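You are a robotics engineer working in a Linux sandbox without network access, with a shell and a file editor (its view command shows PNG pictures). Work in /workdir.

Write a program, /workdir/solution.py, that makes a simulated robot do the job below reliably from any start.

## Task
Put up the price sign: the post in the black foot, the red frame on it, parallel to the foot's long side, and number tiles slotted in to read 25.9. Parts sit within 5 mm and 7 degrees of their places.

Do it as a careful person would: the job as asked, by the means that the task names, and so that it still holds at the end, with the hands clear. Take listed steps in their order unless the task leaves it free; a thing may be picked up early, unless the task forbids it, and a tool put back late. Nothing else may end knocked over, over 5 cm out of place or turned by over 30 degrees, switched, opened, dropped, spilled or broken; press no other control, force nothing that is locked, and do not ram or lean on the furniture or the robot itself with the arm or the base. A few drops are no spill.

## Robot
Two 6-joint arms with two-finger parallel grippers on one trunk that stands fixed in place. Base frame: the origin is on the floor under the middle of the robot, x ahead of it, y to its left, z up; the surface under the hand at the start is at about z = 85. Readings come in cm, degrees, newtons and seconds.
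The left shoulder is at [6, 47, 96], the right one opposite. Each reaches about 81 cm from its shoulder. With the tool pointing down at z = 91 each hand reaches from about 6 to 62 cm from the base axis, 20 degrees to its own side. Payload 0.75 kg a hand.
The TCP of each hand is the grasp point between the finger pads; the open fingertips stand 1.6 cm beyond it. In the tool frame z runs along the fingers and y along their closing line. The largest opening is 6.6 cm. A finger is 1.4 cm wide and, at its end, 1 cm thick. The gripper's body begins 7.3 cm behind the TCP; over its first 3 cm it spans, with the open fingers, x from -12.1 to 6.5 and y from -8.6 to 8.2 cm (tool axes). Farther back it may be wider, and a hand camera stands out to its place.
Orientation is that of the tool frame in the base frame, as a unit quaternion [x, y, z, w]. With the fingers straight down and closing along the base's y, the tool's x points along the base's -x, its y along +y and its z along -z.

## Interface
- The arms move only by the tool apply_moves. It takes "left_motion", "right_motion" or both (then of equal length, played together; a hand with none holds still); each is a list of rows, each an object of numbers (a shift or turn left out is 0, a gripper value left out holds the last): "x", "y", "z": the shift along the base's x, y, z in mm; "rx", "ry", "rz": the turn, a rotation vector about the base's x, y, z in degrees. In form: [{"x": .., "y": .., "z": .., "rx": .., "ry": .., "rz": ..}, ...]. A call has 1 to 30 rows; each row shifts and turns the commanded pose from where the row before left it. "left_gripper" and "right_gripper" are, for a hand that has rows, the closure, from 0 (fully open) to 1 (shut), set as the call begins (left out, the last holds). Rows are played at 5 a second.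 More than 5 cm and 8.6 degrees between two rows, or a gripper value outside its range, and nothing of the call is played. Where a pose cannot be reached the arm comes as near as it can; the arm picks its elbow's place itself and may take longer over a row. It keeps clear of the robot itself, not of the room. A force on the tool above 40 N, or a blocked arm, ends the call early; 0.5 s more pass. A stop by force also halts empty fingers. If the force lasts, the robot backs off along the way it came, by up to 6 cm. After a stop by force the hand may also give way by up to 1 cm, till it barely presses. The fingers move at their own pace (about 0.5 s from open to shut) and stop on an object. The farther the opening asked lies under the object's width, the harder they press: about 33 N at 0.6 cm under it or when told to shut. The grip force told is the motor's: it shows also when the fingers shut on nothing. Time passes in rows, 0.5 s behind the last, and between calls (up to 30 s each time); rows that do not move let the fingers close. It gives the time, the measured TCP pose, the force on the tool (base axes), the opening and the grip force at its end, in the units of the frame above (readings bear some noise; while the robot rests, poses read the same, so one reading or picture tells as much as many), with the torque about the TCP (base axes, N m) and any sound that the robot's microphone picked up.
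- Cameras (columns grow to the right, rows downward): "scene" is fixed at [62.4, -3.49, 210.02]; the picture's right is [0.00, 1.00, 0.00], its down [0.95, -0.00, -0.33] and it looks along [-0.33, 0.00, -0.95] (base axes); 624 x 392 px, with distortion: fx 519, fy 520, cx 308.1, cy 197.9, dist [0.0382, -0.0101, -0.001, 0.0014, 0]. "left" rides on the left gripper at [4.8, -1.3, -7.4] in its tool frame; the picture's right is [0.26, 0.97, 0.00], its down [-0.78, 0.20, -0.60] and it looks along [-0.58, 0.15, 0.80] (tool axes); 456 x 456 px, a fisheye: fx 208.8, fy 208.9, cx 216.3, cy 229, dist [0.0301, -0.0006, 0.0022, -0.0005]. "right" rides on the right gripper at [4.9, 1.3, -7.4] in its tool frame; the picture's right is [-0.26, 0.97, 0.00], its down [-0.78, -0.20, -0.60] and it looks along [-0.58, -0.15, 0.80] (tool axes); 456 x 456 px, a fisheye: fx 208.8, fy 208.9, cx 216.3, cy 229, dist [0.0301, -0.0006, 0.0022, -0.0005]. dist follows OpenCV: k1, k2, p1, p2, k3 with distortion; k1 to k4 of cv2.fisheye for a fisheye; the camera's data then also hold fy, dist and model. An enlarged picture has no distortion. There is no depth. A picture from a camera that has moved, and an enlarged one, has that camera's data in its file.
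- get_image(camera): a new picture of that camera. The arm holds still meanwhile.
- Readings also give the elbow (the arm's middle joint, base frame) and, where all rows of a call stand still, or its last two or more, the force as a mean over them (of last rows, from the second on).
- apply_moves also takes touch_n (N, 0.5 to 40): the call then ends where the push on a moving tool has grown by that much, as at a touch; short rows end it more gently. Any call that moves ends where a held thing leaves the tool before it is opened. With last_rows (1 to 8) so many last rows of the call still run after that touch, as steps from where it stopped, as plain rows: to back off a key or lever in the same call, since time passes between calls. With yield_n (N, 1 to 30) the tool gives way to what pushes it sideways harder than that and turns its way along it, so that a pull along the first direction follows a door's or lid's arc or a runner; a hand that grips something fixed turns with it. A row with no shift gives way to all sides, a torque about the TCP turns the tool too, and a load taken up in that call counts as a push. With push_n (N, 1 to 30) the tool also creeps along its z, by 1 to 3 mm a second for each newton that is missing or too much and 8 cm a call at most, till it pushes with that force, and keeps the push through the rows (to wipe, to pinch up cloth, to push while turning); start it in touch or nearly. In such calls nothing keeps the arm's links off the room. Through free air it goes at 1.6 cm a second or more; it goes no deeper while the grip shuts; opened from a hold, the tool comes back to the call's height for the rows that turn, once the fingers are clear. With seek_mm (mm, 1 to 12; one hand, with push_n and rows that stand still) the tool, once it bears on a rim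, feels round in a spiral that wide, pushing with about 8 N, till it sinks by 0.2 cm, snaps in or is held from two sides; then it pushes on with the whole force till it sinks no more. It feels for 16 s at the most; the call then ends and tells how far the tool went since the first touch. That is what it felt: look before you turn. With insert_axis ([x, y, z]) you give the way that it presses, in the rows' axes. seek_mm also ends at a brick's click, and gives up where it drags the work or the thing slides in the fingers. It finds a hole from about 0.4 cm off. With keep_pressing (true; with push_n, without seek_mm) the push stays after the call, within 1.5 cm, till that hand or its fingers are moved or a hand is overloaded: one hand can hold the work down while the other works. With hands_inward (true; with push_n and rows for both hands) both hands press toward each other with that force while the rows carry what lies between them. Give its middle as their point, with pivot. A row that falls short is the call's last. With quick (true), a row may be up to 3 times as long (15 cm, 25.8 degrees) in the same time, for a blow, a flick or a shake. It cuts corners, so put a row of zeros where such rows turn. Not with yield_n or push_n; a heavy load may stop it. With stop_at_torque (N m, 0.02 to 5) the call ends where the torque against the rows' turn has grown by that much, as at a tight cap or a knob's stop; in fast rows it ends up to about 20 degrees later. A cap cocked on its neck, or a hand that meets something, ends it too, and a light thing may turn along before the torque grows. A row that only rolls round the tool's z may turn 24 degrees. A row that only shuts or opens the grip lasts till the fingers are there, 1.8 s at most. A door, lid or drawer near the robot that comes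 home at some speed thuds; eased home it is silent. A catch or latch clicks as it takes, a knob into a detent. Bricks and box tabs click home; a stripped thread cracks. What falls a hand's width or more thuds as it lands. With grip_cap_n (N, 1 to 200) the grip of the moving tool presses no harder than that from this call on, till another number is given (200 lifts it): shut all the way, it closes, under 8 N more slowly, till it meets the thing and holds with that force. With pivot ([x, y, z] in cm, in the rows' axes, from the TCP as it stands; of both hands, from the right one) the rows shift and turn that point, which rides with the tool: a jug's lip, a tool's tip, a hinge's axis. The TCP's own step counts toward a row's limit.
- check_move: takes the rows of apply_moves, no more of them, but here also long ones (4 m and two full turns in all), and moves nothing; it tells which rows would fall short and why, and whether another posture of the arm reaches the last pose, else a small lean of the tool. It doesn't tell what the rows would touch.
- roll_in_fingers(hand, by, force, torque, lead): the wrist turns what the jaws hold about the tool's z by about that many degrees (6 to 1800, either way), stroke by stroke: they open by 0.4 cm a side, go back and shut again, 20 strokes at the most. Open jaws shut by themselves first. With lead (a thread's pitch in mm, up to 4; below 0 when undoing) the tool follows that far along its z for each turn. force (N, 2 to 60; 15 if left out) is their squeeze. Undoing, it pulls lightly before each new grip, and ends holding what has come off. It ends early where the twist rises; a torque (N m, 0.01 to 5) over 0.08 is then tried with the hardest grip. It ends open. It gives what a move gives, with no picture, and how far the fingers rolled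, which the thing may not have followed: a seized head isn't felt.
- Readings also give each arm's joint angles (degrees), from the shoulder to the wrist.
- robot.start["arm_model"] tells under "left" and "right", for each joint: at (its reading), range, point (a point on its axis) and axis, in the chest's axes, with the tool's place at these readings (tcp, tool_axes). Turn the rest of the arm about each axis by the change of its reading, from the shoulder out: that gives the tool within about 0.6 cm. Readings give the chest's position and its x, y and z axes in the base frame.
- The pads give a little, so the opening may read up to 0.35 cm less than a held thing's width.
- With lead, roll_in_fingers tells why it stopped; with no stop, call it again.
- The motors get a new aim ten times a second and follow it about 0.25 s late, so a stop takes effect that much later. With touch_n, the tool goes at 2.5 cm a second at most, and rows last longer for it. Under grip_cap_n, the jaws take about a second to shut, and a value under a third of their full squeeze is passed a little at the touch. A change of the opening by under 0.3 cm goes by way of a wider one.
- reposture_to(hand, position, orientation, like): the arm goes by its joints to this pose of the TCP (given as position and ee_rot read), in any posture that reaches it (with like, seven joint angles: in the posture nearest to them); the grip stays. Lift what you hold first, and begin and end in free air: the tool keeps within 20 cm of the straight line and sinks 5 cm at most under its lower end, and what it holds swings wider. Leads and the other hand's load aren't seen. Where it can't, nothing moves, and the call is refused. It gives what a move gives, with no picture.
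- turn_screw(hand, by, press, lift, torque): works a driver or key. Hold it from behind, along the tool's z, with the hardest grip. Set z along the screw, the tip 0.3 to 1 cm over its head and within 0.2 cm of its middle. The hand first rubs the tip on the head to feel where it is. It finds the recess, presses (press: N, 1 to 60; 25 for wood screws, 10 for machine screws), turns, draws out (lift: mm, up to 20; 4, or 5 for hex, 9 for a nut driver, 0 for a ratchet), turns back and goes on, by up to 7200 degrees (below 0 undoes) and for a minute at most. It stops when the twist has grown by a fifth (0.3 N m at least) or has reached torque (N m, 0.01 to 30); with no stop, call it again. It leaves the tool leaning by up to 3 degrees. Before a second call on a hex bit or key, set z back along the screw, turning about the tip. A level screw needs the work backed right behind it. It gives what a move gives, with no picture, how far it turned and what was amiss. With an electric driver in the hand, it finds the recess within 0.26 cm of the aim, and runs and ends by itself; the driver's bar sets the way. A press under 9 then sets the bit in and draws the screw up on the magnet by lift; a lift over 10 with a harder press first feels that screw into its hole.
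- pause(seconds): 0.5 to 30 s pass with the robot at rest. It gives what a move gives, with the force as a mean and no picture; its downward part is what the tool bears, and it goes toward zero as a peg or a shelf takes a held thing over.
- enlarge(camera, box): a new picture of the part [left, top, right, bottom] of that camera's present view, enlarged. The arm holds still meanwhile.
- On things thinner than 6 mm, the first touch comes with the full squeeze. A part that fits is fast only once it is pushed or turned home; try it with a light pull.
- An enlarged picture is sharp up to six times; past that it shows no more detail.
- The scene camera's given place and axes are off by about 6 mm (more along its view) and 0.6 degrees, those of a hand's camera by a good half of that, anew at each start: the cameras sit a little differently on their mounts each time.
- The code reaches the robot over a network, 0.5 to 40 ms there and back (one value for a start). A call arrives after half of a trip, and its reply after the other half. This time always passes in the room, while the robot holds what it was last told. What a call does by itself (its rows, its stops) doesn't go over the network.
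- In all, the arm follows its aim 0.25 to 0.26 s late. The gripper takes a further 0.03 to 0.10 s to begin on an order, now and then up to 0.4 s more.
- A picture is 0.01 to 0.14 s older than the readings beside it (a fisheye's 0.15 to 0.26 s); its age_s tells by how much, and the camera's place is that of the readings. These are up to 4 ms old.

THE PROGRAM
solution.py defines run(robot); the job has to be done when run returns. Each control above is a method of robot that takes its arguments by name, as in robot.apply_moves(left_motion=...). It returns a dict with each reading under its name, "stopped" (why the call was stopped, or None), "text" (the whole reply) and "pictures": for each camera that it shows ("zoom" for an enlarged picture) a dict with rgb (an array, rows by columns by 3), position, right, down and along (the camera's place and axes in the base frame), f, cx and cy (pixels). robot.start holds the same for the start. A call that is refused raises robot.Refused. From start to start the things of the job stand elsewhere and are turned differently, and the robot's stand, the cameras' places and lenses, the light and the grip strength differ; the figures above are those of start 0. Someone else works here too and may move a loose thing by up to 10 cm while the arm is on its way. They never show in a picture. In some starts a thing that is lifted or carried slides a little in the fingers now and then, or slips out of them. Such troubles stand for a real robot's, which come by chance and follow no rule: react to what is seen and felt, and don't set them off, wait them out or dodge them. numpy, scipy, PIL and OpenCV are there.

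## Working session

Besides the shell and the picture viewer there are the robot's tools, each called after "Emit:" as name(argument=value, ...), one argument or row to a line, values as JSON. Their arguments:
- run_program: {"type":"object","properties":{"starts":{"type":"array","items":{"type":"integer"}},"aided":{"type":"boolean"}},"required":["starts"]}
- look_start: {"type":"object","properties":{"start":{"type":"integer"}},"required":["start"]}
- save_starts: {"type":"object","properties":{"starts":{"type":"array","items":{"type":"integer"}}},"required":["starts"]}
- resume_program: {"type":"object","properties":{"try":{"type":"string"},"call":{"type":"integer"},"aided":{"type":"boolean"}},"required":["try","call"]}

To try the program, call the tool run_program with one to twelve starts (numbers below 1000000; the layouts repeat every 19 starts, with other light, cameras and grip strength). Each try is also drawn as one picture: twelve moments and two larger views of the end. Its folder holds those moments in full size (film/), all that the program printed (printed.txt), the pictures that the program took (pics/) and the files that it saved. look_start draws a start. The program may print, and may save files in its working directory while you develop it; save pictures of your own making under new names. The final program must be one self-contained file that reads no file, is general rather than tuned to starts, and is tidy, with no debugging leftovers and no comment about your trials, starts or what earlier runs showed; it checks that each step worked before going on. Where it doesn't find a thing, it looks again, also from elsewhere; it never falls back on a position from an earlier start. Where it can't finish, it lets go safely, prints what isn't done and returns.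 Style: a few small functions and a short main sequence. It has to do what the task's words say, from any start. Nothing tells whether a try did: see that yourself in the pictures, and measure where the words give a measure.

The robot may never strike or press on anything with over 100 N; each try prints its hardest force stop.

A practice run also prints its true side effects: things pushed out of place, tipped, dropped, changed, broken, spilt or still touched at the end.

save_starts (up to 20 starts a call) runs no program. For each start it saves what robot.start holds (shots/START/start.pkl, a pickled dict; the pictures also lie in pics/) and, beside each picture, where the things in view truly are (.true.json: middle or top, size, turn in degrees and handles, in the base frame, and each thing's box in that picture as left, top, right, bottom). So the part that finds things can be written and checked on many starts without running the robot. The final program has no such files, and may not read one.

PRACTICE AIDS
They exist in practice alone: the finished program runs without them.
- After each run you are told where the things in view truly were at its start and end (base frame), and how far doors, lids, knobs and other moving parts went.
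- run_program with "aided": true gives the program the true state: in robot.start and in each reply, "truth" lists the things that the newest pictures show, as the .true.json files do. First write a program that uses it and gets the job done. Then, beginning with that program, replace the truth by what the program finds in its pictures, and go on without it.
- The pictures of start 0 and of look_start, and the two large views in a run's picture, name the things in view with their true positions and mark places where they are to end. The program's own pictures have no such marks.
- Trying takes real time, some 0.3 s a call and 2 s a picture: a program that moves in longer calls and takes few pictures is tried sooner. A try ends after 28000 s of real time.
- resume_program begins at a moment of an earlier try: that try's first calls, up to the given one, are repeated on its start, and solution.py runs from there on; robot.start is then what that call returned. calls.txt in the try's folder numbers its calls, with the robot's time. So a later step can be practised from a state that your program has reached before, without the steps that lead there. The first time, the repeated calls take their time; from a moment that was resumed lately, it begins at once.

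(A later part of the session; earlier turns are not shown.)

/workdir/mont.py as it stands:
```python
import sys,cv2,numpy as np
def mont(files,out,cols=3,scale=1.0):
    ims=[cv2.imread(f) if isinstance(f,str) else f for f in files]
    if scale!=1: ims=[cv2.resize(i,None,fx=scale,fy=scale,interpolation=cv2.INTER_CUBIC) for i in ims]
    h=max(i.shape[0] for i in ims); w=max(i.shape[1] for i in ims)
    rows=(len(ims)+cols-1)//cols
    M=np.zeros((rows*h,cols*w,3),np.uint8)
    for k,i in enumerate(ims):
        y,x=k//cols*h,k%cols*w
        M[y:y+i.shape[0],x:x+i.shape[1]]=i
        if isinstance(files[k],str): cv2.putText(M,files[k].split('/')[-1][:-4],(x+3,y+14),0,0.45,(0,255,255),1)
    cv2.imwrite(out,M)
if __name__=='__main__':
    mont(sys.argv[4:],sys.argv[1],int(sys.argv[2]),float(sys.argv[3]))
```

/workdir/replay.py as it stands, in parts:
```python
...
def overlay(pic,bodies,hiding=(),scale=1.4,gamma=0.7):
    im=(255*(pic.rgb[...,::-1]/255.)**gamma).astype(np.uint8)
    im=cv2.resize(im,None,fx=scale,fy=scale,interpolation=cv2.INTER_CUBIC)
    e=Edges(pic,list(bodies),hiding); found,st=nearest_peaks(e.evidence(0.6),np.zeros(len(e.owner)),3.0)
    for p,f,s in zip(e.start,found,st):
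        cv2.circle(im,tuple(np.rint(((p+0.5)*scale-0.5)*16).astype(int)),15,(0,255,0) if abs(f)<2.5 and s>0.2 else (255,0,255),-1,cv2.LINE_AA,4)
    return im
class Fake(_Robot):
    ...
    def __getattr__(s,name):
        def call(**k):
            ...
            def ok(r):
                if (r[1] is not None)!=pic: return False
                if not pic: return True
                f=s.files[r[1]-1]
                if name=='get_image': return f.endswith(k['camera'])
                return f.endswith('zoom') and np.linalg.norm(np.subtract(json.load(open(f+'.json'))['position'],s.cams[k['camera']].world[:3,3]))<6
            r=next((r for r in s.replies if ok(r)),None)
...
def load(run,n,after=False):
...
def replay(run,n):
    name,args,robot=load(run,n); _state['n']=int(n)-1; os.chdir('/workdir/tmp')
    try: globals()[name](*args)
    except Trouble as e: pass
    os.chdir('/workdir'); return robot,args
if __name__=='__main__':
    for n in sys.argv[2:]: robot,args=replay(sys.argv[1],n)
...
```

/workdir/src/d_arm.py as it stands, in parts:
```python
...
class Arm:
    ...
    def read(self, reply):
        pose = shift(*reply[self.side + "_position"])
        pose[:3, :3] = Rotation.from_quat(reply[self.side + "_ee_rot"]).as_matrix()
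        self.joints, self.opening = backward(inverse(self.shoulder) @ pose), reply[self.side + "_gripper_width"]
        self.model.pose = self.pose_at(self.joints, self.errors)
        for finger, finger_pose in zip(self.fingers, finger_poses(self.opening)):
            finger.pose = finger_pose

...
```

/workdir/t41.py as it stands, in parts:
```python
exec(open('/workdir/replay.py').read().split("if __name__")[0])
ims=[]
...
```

View /workdir/runs/043_start147/film.png

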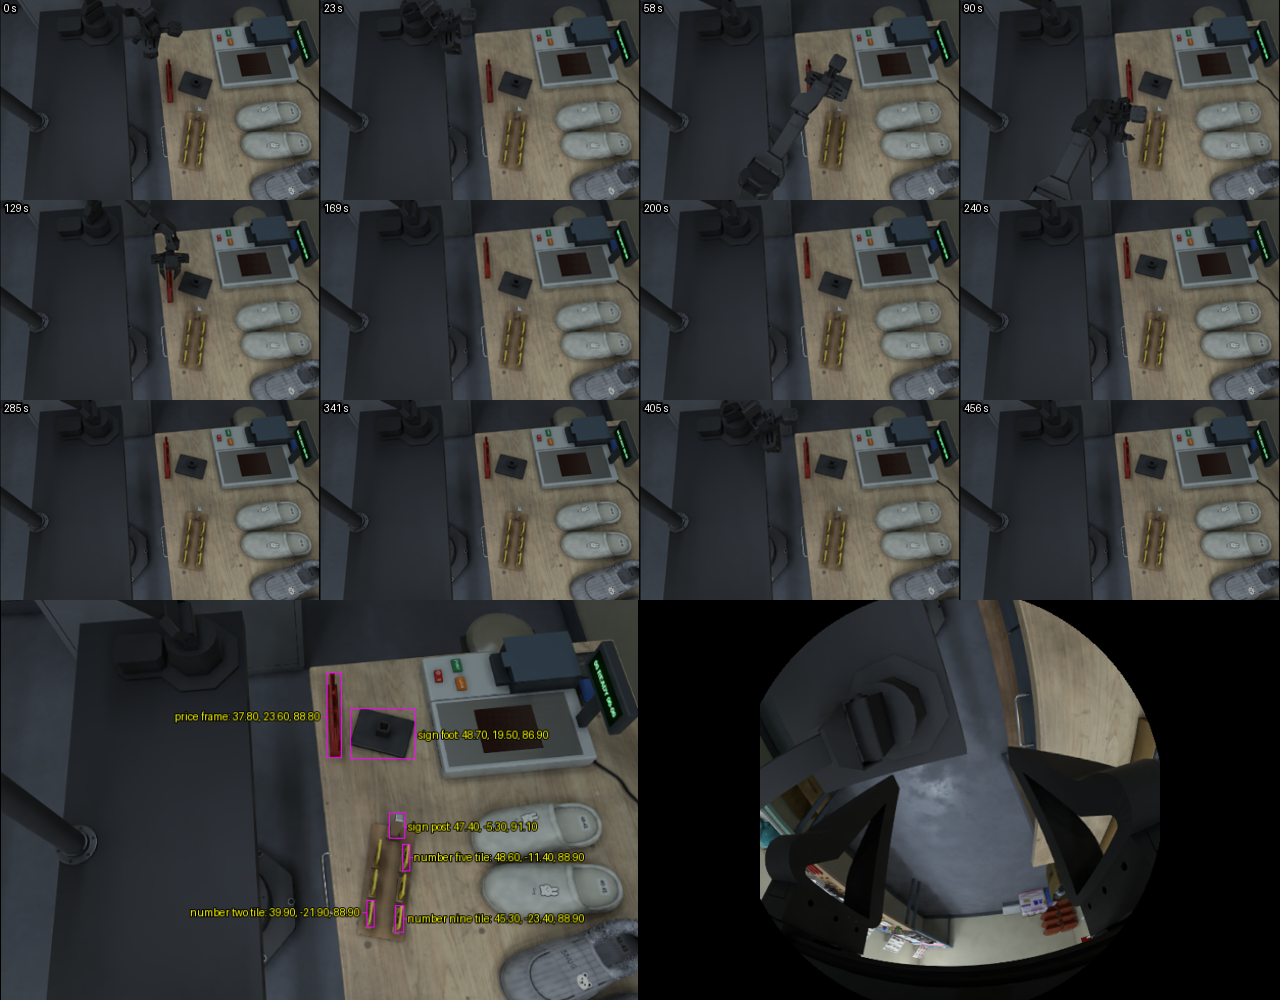

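```bash
cd /workdir && cat t29.py; cat par.sh; sed -n '/GRASP frame/,/held/p' runs/043_start160/log.txt | cut -c1-200 | head -50; sed -n '/GRASP frame/,/seated frame/p' runs/043_start156/log.txt | cut -c1-220
```

```text
from t6 import *
import re
G=Bench.__init__.__globals__


for i in range(int(sys.argv[1]),19,2):
    b=fake_bench(i); t=time.time()
    try: place=plan_sign(b)
    except Trouble as e: print(i,e); continue
    t=time.time()-t
    s=show(b,place).split(' | ')
    print(i,'%.0fs'%t,b.facing,[x for x in s if 'MOVE' in x or x.startswith('frame')],'max %.2f'%max(float(re.search(r' [lr] (\d\.\d\d)',x).group(1)) for x in s),flush=True)
#!/bin/sh
s=$1; shift
OMP_NUM_THREADS=1 python $s 0 "$@" & OMP_NUM_THREADS=1 python $s 1 "$@"; wait
[141 338s] GRASP frame left x 3.7 heading 0 tilt 30  strain 0.96
[149 362s] s029 look left frame [ 0.10 -0.27 -0.10 -0.18  0.12  0.43] 99/63
[155 373s] s030 look left frame [-0.65 -0.23  0.25 -0.36  0.50  0.28] 95/97
[155 373s] TROUBLE the frame has moved
[164 392s] s031 find foot scene [41.55  4.24 87.08] x [0.08 1.00 0.00] z [0.00 0.00 1.00] 89 [42.1, 4.0, 86.9] 85.0 0
[165 392s] s032 find frame scene [48.21 22.47 90.58] x [-0.98  0.21  0.00] z [0.00 0.00 1.00] 95 [49.4, 21.8, 88.8] 168.0 0
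[167 392s] s033 find holder scene [ 40.26 -18.51  86.36] x [ 0.04 -1.00  0.00] z [0.00 0.00 1.00] 100 [40.8, -18.9, 86.2] -87.0 0
[167 392s] PLAN 180 [] 0s
[167 392s] GRASP frame left x 3.7 heading 0 tilt 30  strain 0.95
[173 412s] s034 look left frame [ 0.02 -0.10 -0.04  0.00  0.00  0.29] 99/100
[179 424s] s035 look left frame [-0.71 -0.04  0.31 -0.15  0.08  0.26] 94/97
[179 424s] TROUBLE the frame has moved
[188 442s] s036 find foot scene [41.55  4.22 87.08] x [0.08 1.00 0.00] z [0.00 0.00 1.00] 88 [42.1, 4.0, 86.9] 85.0 0
[189 442s] s037 find frame scene [48.21 22.48 90.58] x [-0.98  0.21  0.00] z [0.00 0.00 1.00] 95 [49.4, 21.8, 88.8] 168.0 0
[191 442s] s038 find holder scene [ 40.26 -18.50  86.36] x [ 0.04 -1.00  0.00] z [0.00 0.00 1.00] 99 [40.8, -18.9, 86.2] -87.0 0
[191 442s] PLAN 180 [] 0s
[191 442s] GRASP frame left x 3.7 heading 0 tilt 30  strain 0.95
[197 463s] s039 look left frame [ 0.01 -0.06  0.01 -0.07  0.15  0.27] 98/100
[203 474s] s040 look left frame [-0.72  0.00  0.34 -0.17  0.51  0.03] 93/98
[203 474s] TROUBLE the frame has moved
[212 493s] s041 find foot scene [41.55  4.22 87.08] x [0.08 1.00 0.00] z [0.00 0.00 1.00] 86 [42.1, 4.0, 86.9] 85.0 0
[213 493s] s042 find frame scene [48.21 22.48 90.58] x [-0.98  0.21  0.00] z [0.00 0.00 1.00] 95 [49.4, 21.8, 88.8] 168.0 0
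[215 493s] s043 find holder scene [ 40.26 -18.51  86.36] x [ 0.04 -1.00  0.00] z [0.00 0.00 1.00] 99 [40.8, -18.9, 86.2] -87.0 0
[215 493s] PLAN 180 [] 0s
[215 493s] GRASP frame left x 3.7 heading 0 tilt 30  strain 0.95
[221 514s] s044 look left frame [-0.02 -0.02 -0.01 -0.02  0.04  0.24] 100/100
[227 526s] s045 look left frame [ 0.08  0.00 -0.16 -0.07  0.28  0.17] 92/100
[229 532s]   held 1.12 [ 0.14  0.00  0.00  0.00 -0.45  0.00]
[119 263s] GRASP frame left x 3.7 heading 180 tilt 40  strain 0.35
[127 285s] s022 look left frame [ 0.08  0.05 -0.25  0.12  0.30  0.22] 93/100
[133 297s] s023 look left frame [ 0.09  0.03 -0.21 -0.04  0.56  0.04] 71/80
[135 304s]   held 1.1 [ 0.06  0.00  0.05  0.00 -0.29  0.00]
[141 331s]   see right aside 11 tilt 60 dist 16 strain 0.00
[146 332s] s024 load frame off [ 0.31  0.04  3.28  1.42 -2.56 -0.60] grip [ 0.12  0.04  0.33  0.76  2.54 -0.13] 82/7/84/0 24/77/93/77 true-est [-0.14  0.09 -0.23] yaw 1 tilts 3 0
[154 351s] s025 load frame off [ 0.04  0.24  1.01  0.71 -0.26 -0.58] grip [ 0.12  0.04  0.32  0.72  2.48 -0.12] 87/77/100/66 99/74/90/75 true-est [-0.04  0.41 -0.06] yaw 1 tilts 2 0
[158 363s]   press (0.01 0.04 2.88|2) (-0.26 0.12 2.83|6)
[168 377s] s026 load frame off [ 0.36  0.26  0.67  0.57 -2.97 -0.42] grip [ 0.20  0.04  0.40  0.73  5.51 -0.07] 92/70/98/65 97/71/74/76 true-est [ 0.01  0.55 -0.11] yaw 1 tilts 4 0
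[175 393s] s027 load frame off [-0.06  0.47  1.35 -0.56  0.44 -0.07] grip [ 0.20  0.04  0.42  0.74  5.68 -0.12] 96/59/77/54 99/69/80/71 true-est [-0.05  1.02 -0.30] yaw 2 tilts 3 0
[182 408s] s028 load frame off [ 0.06  0.23  1.28  0.83  0.08 -0.38] grip [ 0.20  0.04  0.41  0.72  5.65 -0.10] 90/71/55/65 99/70/81/69 true-est [ 0.02  1.19 -0.43] yaw 2 tilts 2 0
[186 425s]   press (0.10 0.08 2.87|1) (-0.21 0.28 2.86|7)
[196 439s] s029 load frame off [ 0.01  0.25  1.04  0.71 -0.06 -0.23] grip [ 0.20  0.04  0.42  0.74  5.70 -0.13] 93/73/52/62 98/71/63/72 true-est [ 0.00  1.42 -0.49] yaw 2 tilts 3 0
[202 462s]   press (0.03 -0.12 2.90|2) (-0.18 0.05 2.90|8)
[212 475s] s030 load frame off [ 0.07  0.21  0.82  0.93 -0.23  0.19] grip [ 0.20  0.04  0.43  0.77  5.78 -0.15] 90/71/59/67 99/70/54/71 true-est [-0.02  1.57 -0.47] yaw 3 tilts 4 0
[216 499s]   press (0.12 0.06 2.95|2) (-0.12 0.03 2.88|7)
[226 513s] s031 load frame off [-0.98  0.63  0.36 -1.76 -0.20  0.38] grip [ 0.20  0.05  0.43  0.82  5.86 -0.17] 86/66/98/50 50/70/48/72 true-est [-1.15  2.29 -0.01] yaw 2 tilts 5 0
[233 537s] s032 load frame off [ 0.37  0.20  1.44  1.18 -2.67 -0.01] grip [ 0.27  0.03  0.50  0.86  9.45 -0.01] 99/74/97/69 45/74/24/69 true-est [-1.08  2.35 -0.59] yaw 2 tilts 6 0
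[240 560s] s033 load frame off [ 1.12 -2.71  0.45 -4.22 -2.11  1.19] grip [ 0.30  0.04  0.56  0.98 10.23 -0.11] 97/89/100/91 94/79/100/79 true-est [-0.06 -0.03  0.01] yaw 1 tilts 5 0
[247 577s]   press (-0.11 -0.02 2.74|2) (-0.12 0.04 1.64|2) (-0.12 -0.00 0.42|2) (-0.09 -0.06 0.01|2) (-0.20 -0.02 -0.07|6)
[252 582s] s034 look right foot [ 0.17  0.13  0.30 -1.52  0.96  0.44] 94/87
[252 582s]   seated frame True share 0.92 height 0.00 true-est [ 0.12  0.17 -0.10] yaw 1 tilts 0 0
```

```bash
cd /workdir && python replay.py 043_start156 24
```

```text
[0 0s] s024 load frame off [ 0.31  0.04  3.28  1.42 -2.56 -0.60] grip [ 0.12  0.04  0.33  0.76  2.54 -0.13] 82/7/84/0 24/77/93/77 true-est [-0.14  0.09 -0.23] yaw 1 tilts 3 0
```

View /workdir/tmp/a.jpg

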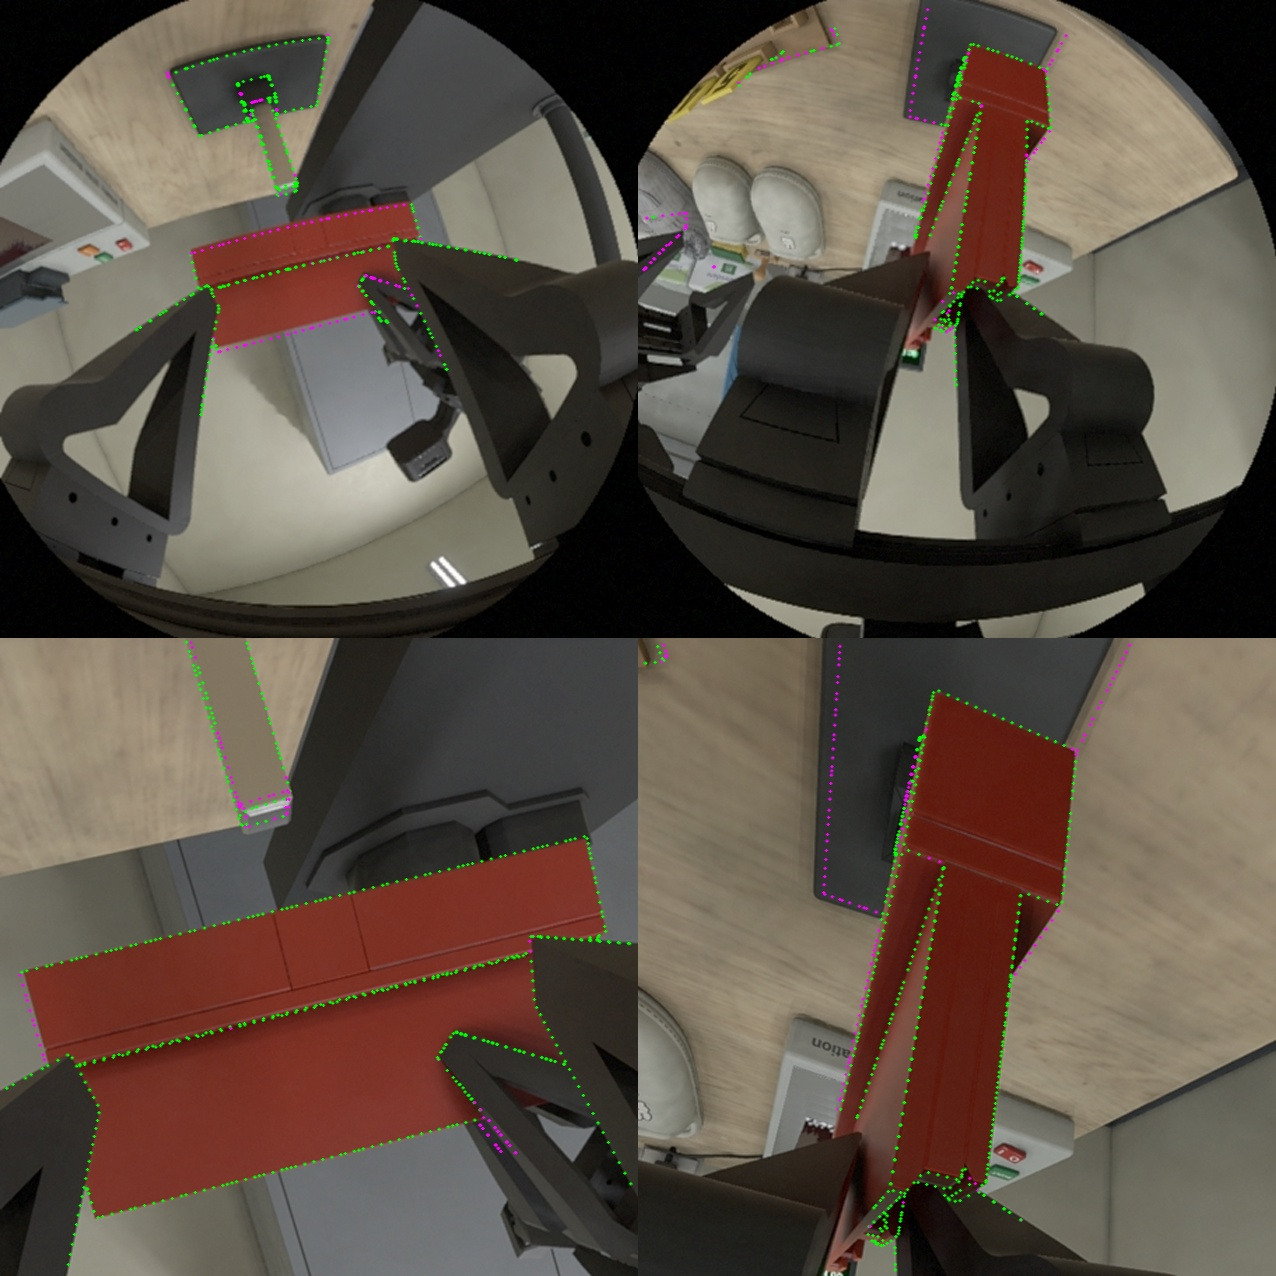

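```bash
cd /workdir && python replay.py 043_start156 25; cp tmp/a.jpg tmp/b.jpg;  python replay.py 043_start156 28
```

```text
[0 0s] s025 load frame off [ 0.04  0.24  1.01  0.71 -0.26 -0.58] grip [ 0.12  0.04  0.32  0.72  2.48 -0.12] 87/77/100/66 99/74/90/75 true-est [-0.04  0.41 -0.06] yaw 1 tilts 2 0
[0 0s] s028 load frame off [ 0.06  0.23  1.28  0.83  0.08 -0.38] grip [ 0.20  0.04  0.41  0.72  5.65 -0.10] 90/71/55/65 99/70/81/69 true-est [ 0.02  1.19 -0.43] yaw 2 tilts 2 0
```

View /workdir/tmp/b.jpg

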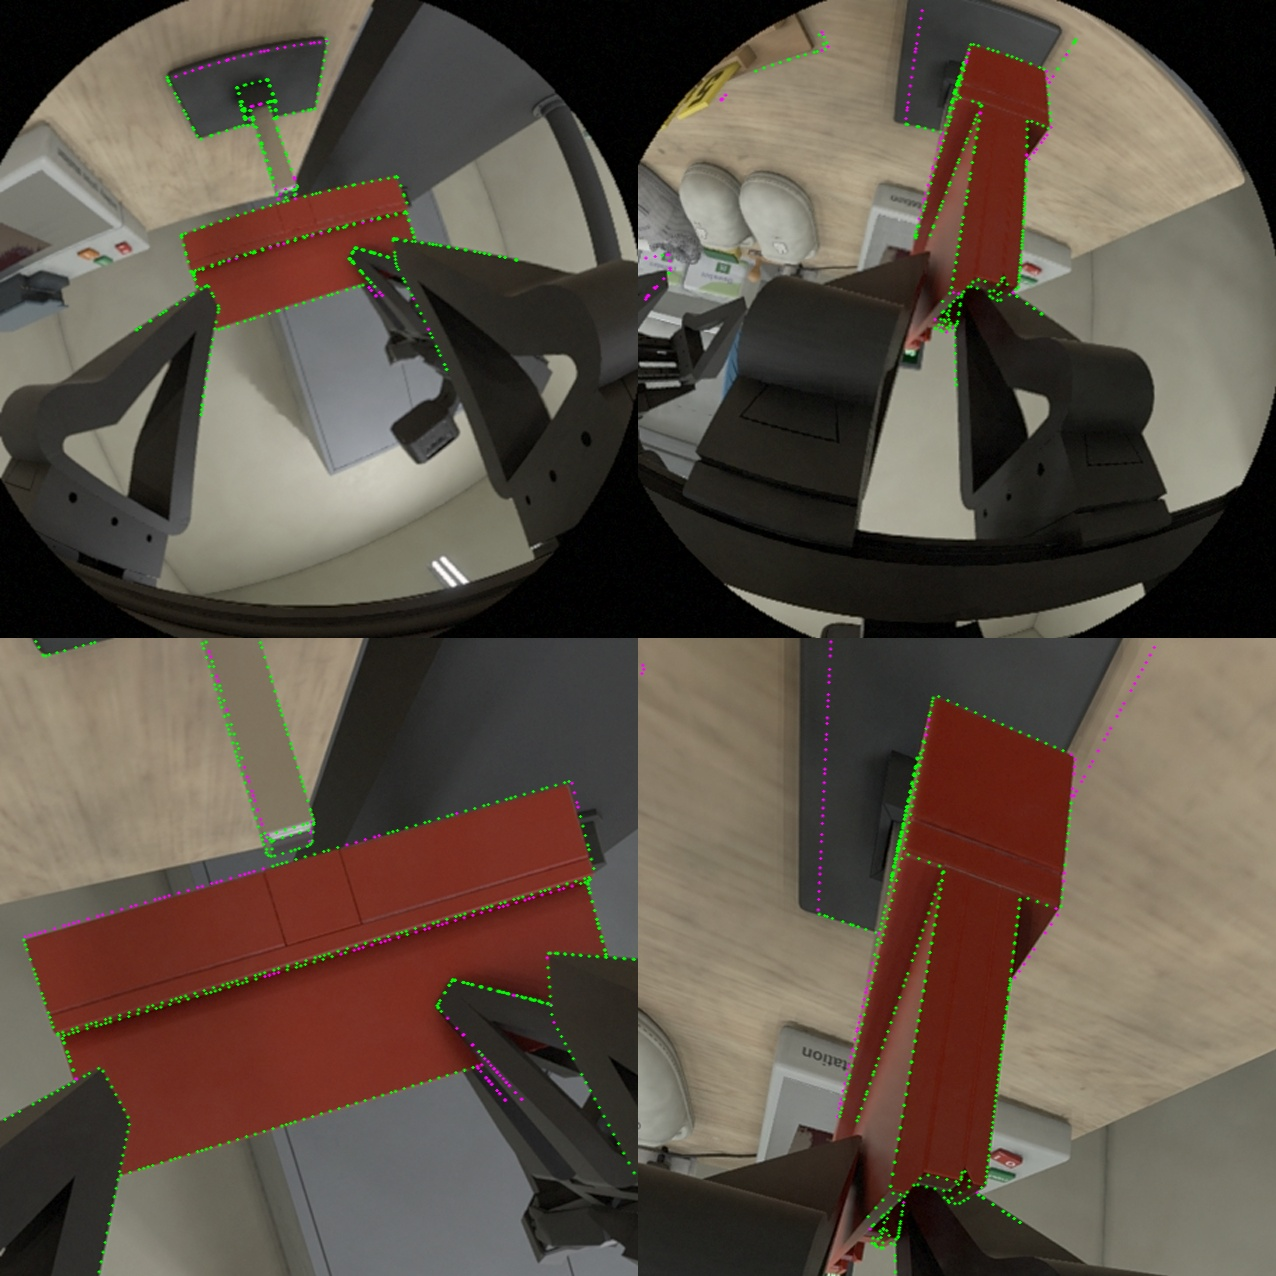

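View /workdir/tmp/a.jpg

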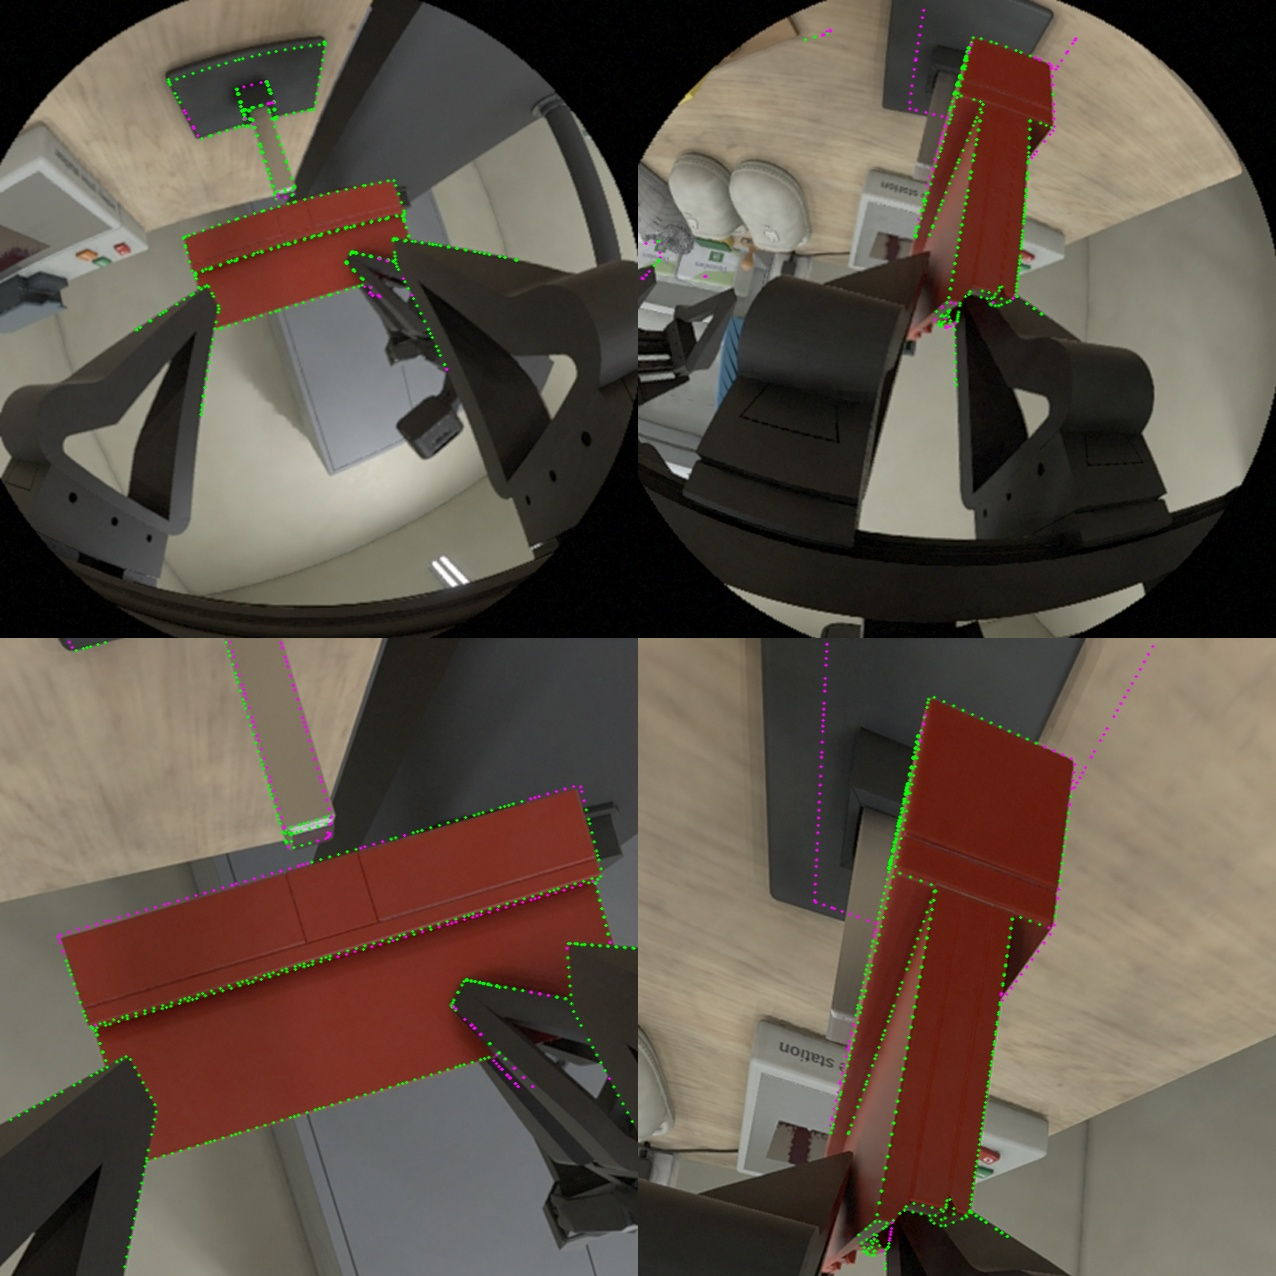

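```bash
cd /workdir && cat > t42.py <<'E'
exec(open('/workdir/replay.py').read().split("if __name__")[0])
for n in (24,25):
    robot,args=replay('043_start156',n)
    for p in robot.taken: print(p.camera.name,{k:(np.round(v,3).tolist() if k not in('model',) else v) for k,v in p.data.items() if k in('position','right','down','along','age_s','f','cx','cy')})
    if n==24:
        bench=args[0]
        im=overlay(robot.taken[0],bench.parts,bench.bodies,scale=4)[40:1100,400:1400]
        cv2.imwrite('tmp/a.jpg',im)
E
python t42.py; sed -n 139,147p runs/043_start156/calls.txt
```

```text
[0 0s] s024 load frame off [ 0.31  0.04  3.28  1.42 -2.56 -0.60] grip [ 0.12  0.04  0.33  0.76  2.54 -0.13] 82/7/84/0 24/77/93/77 true-est [-0.14  0.09 -0.23] yaw 1 tilts 3 0
right {'position': [38.97, -21.68, 107.07], 'right': [-0.948, -0.201, 0.248], 'down': [0.27, -0.096, 0.958], 'along': [-0.169, 0.975, 0.145], 'f': 208.8, 'cx': 216.3, 'cy': 229.0, 'age_s': 0.201}
left {'position': [20.67, -2.31, 109.67], 'right': [-0.35, 0.923, -0.158], 'down': [0.173, 0.23, 0.958], 'along': [0.921, 0.308, -0.24], 'f': 208.8, 'cx': 216.3, 'cy': 229.0, 'age_s': 0.214}
right {'position': [38.93, -21.66, 106.79], 'right': [-0.948, -0.197, 0.25], 'down': [0.273, -0.096, 0.957], 'along': [-0.165, 0.976, 0.145], 'f': 495.1, 'cx': 217.7, 'cy': 360.1, 'age_s': 0.201}
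left {'position': [20.66, -2.31, 109.64], 'right': [-0.35, 0.923, -0.158], 'down': [0.173, 0.229, 0.958], 'along': [0.921, 0.308, -0.24], 'f': 290.4, 'cx': 169.9, 'cy': 422.8, 'age_s': 0.217}
[0 0s] s025 load frame off [ 0.04  0.24  1.01  0.71 -0.26 -0.58] grip [ 0.12  0.04  0.32  0.72  2.48 -0.12] 87/77/100/66 99/74/90/75 true-est [-0.04  0.41 -0.06] yaw 1 tilts 2 0
right {'position': [38.86, -21.61, 106.66], 'right': [-0.947, -0.199, 0.253], 'down': [0.276, -0.096, 0.956], 'along': [-0.166, 0.975, 0.146], 'f': 208.8, 'cx': 216.3, 'cy': 229.0, 'age_s': 0.204}
left {'position': [20.63, -2.6, 106.9], 'right': [-0.354, 0.924, -0.142], 'down': [0.129, 0.199, 0.971], 'along': [0.926, 0.325, -0.19], 'f': 208.8, 'cx': 216.3, 'cy': 229.0, 'age_s': 0.217}
right {'position': [38.85, -21.6, 106.65], 'right': [-0.947, -0.199, 0.253], 'down': [0.276, -0.096, 0.956], 'along': [-0.166, 0.975, 0.146], 'f': 480.7, 'cx': 234.9, 'cy': 367.8, 'age_s': 0.215}
left {'position': [20.64, -2.59, 106.92], 'right': [-0.354, 0.924, -0.143], 'down': [0.129, 0.2, 0.971], 'along': [0.926, 0.325, -0.19], 'f': 288.6, 'cx': 169.9, 'cy': 424.5, 'age_s': 0.207}
139 321.1 s apply_moves
140 327.7 s apply_moves
141 330.8 s apply_moves
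142 331.8 s pause
143 331.9 s get_image
144 332.6 s get_image
145 334.8 s enlarge
146 334.8 s enlarge
147 344.3 s apply_moves
```

View /workdir/tmp/a.jpg

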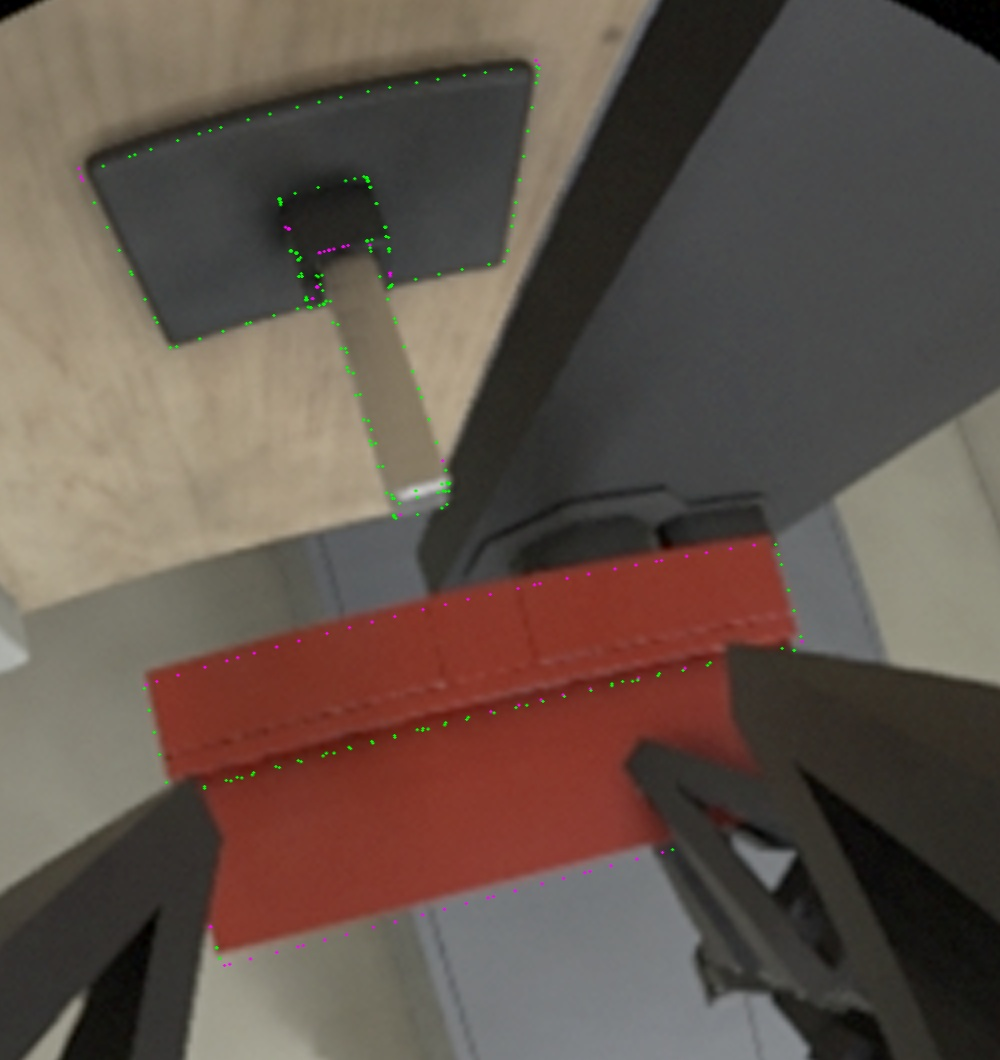

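```bash
cd /workdir && cat > t43.py <<'E'
import pickle,glob,numpy as np
from scipy.spatial.transform import Rotation as R
rows=[]
for f in sorted(glob.glob('runs/04[123]_*/s*.pkl')):
    name,before,replies,aft,truth=pickle.load(open(f,'rb'))
    if name not in('look','look_at_load'): continue
    rs=[r[0] for r in replies if 'left_position' in r[0]]
    if len(rs)<2: 
        continue
    for side in('left','right'):
        p=np.array([r[side+'_position'] for r in rs]); q=R.from_quat([r[side+'_ee_rot'] for r in rs])
        d=np.linalg.norm(p[-1]-p[0]); a=np.degrees((q[-1]*q[0].inv()).magnitude())
        rows.append((d,a,rs[-1]['t']-rs[0]['t'],name,side,f,(p[-1]-p[0]).round(2)))
print(len(rows))
for nm in('look','look_at_load'):
    d=np.array([r[0] for r in rows if r[3]==nm]); a=np.array([r[1] for r in rows if r[3]==nm])
    print(nm,len(d),np.percentile(d,[50,75,90,95,99,100]).round(3),np.percentile(a,[50,75,90,95,99,100]).round(3))
for r in sorted(rows,key=lambda r:-r[0])[:25]: print('%.2f %.2f %.1fs'%r[:3],*r[3:])
E
python t43.py; python - <<'E'
import pickle
name,before,replies,aft,truth=pickle.load(open('/workdir/runs/043_start156/s024.pkl','rb'))
for r in replies: print(r[1],{k:v for k,v in r[0].items() if k in('t','right_position','right_joint angles','right_ee_rot')})
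E
```

```text
0
None {'t': 331.8, 'right_position': [37.41, -13.05, 107.99], 'right_ee_rot': [0.691, -0.5, -0.43, -0.296], 'right_joint angles': [24.7, 11.8, 0.0, 91.8, 64.4, 79.3, -98.7]}
49 {}
50 {}
51 {}
52 {}Traceback (most recent call last):
  File "/workdir/t43.py", line 17, in <module>
    print(nm,len(d),np.percentile(d,[50,75,90,95,99,100]).round(3),np.percentile(a,[50,75,90,95,99,100]).round(3))
                    ~~~~~~~~~~~~~^^^^^^^^^^^^^^^^^^^^^^^^
    return _quantile_unchecked(
        a, q, axis, out, overwrite_input, method, keepdims, weights)
    return _ureduce(a,
                    func=_quantile_ureduce_func,
    ...<5 lines>...
                    overwrite_input=overwrite_input,
                    method=method)
    r = func(a, **kwargs)
    result = _quantile(arr,
                       quantiles=q,
    ...<2 lines>...
                       out=out,
                       weights=wgt)
    slices_having_nans = np.isnan(arr[-1, ...])
                                  ~~~^^^^^^^^^
IndexError: index -1 is out of bounds for axis 0 with size 0
```

```bash
cd /workdir && python replay.py 043_start160 34 35; cp tmp/a.jpg tmp/b.jpg;  python replay.py 043_start160 45; python mont.py tmp/c.jpg 1 1.0 tmp/b.jpg tmp/a.jpg
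```

```text
[0 0s] s034 look left frame [ 0.02 -0.10 -0.04  0.00  0.00  0.29] 99/100
[0 0s] s035 look left frame [-0.71 -0.04  0.31 -0.15  0.08  0.26] 94/97
[0 0s] s045 look left frame [ 0.08  0.00 -0.16 -0.07  0.28  0.17] 92/100
```

View /workdir/tmp/c.jpg

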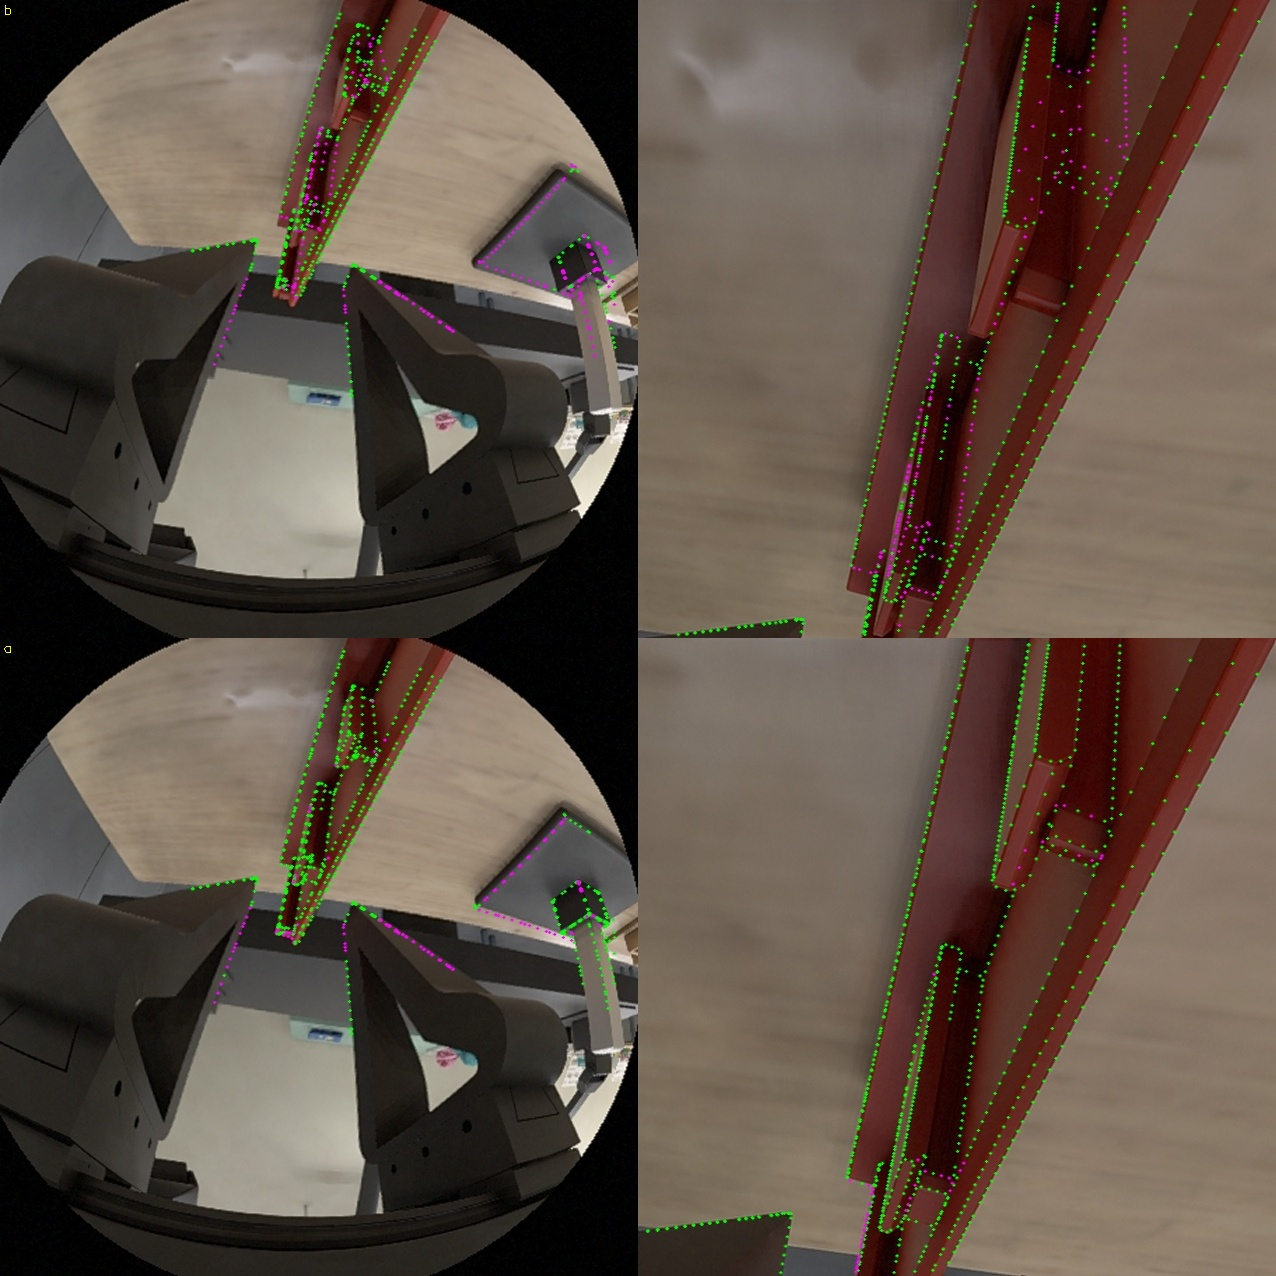

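```bash
cd /workdir && cat > t43.py <<'E'
import pickle,glob,json,os,numpy as np
from scipy.spatial.transform import Rotation as R
rows=[]
for run in sorted(glob.glob('runs/04[123]_*')):
    files=sorted((f for f in glob.glob(run+'/pics/*.json') if not os.path.basename(f).startswith('000_') and 'true' not in f),key=lambda f:int(os.path.basename(f).split('_')[0]))
    for f in sorted(glob.glob(run+'/s*.pkl')):
        name,before,replies,aft,truth=pickle.load(open(f,'rb'))
        if name not in('look','look_at_load'): continue
        ds=[json.load(open(files[r[1]-1])) for r in replies if r[1]]
        pairs={2:[(0,1,'look')],4:[(0,2,'watcher'),(1,3,'carrier')]}.get(len(ds),[])
        for a,b,nm in pairs:
            d=np.subtract(ds[b]['position'],ds[a]['position'])
            ang=np.degrees(np.linalg.norm(np.subtract(ds[b]['along'],ds[a]['along'])))
            rows.append((np.linalg.norm(d),ang,nm,f,d.round(2)))
print(len(rows))
for nm in('look','watcher','carrier'):
    d=np.array([r[0] for r in rows if r[2]==nm]); a=np.array([r[1] for r in rows if r[2]==nm])
    print(nm,len(d),np.percentile(d,[50,75,90,95,99,100]).round(3),np.percentile(a,[50,75,90,95,99,100]).round(3))
for r in sorted(rows,key=lambda r:-r[0])[:25]: print('%.2f %.2f'%r[:2],*r[2:])
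print(ds[0])
E
python t43.py
```

```text
1355
look 681 [0.02  0.024 0.036 0.042 0.059 0.2  ] [0.01  0.019 0.031 0.04  0.058 0.176]
watcher 337 [0.022 0.032 0.044 0.054 0.075 0.284] [0.018 0.033 0.055 0.067 0.118 0.25 ]
carrier 337 [0.01  0.014 0.022 0.03  0.04  0.102] [0.008 0.013 0.017 0.021 0.046 0.072]
0.28 0.25 watcher runs/043_start156/s024.pkl [-0.04  0.02 -0.28]
0.20 0.18 look runs/041_start133/s021.pkl [-0.01  0.   -0.2 ]
0.10 0.01 carrier runs/041_start121/s041.pkl [ 0.   -0.02 -0.1 ]
0.09 0.06 look runs/042_start139/s043.pkl [ 0.    0.04 -0.08]
0.09 0.08 watcher runs/041_start129/s022.pkl [-0.05  0.01 -0.07]
0.08 0.05 carrier runs/041_start136/s013.pkl [-0.01  0.02 -0.08]
0.08 0.01 watcher runs/042_start138/s017.pkl [-0.04 -0.04 -0.06]
0.08 0.12 watcher runs/043_start151/s039.pkl [ 0.01 -0.05  0.06]
0.07 0.05 look runs/041_start133/s028.pkl [-0.01  0.01 -0.07]
0.07 0.11 watcher runs/043_start150/s038.pkl [ 0.   -0.03  0.06]
0.07 0.03 look runs/043_start147/s008.pkl [-0.02 -0.05 -0.04]
0.07 0.05 watcher runs/041_start121/s025.pkl [-0.03 -0.03 -0.05]
0.06 0.03 look runs/043_start160/s024.pkl [ 0.02 -0.01 -0.06]
0.06 0.07 watcher runs/041_start126/s032.pkl [-0.03 -0.04  0.04]
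0.06 0.12 watcher runs/041_start134/s032.pkl [ 0.   -0.02  0.06]
0.06 0.04 look runs/041_start121/s019.pkl [-0.01  0.01 -0.06]
0.06 0.09 watcher runs/041_start133/s034.pkl [-0.02 -0.03  0.05]
0.06 0.09 watcher runs/041_start133/s029.pkl [-0.01 -0.03  0.05]
0.06 0.06 look runs/041_start121/s024.pkl [-0.03 -0.01 -0.05]
0.06 0.05 look runs/041_start129/s031.pkl [-0.03  0.01 -0.05]
0.06 0.08 watcher runs/041_start132/s037.pkl [ 0.01 -0.03  0.05]
0.06 0.07 watcher runs/041_start137/s042.pkl [-0.01 -0.03  0.05]
0.06 0.06 watcher runs/041_start129/s017.pkl [-0.03 -0.01 -0.05]
0.06 0.08 watcher runs/041_start121/s040.pkl [ 0.   -0.03  0.05]
0.06 0.03 look runs/041_start132/s007.pkl [-0.03  0.   -0.05]
{'position': [18.04, 0.77, 111.08], 'right': [0.1523, 0.9621, -0.2265], 'down': [-0.077, 0.2399, 0.9677], 'along': [0.9853, -0.13, 0.1106], 'f': 208.8, 'cx': 216.3, 'cy': 229.0, 'fy': 208.9, 'dist': [0.0301, -0.0006, 0.0022, -0.0005], 'model': 'fisheye', 'age_s': 0.217}
```

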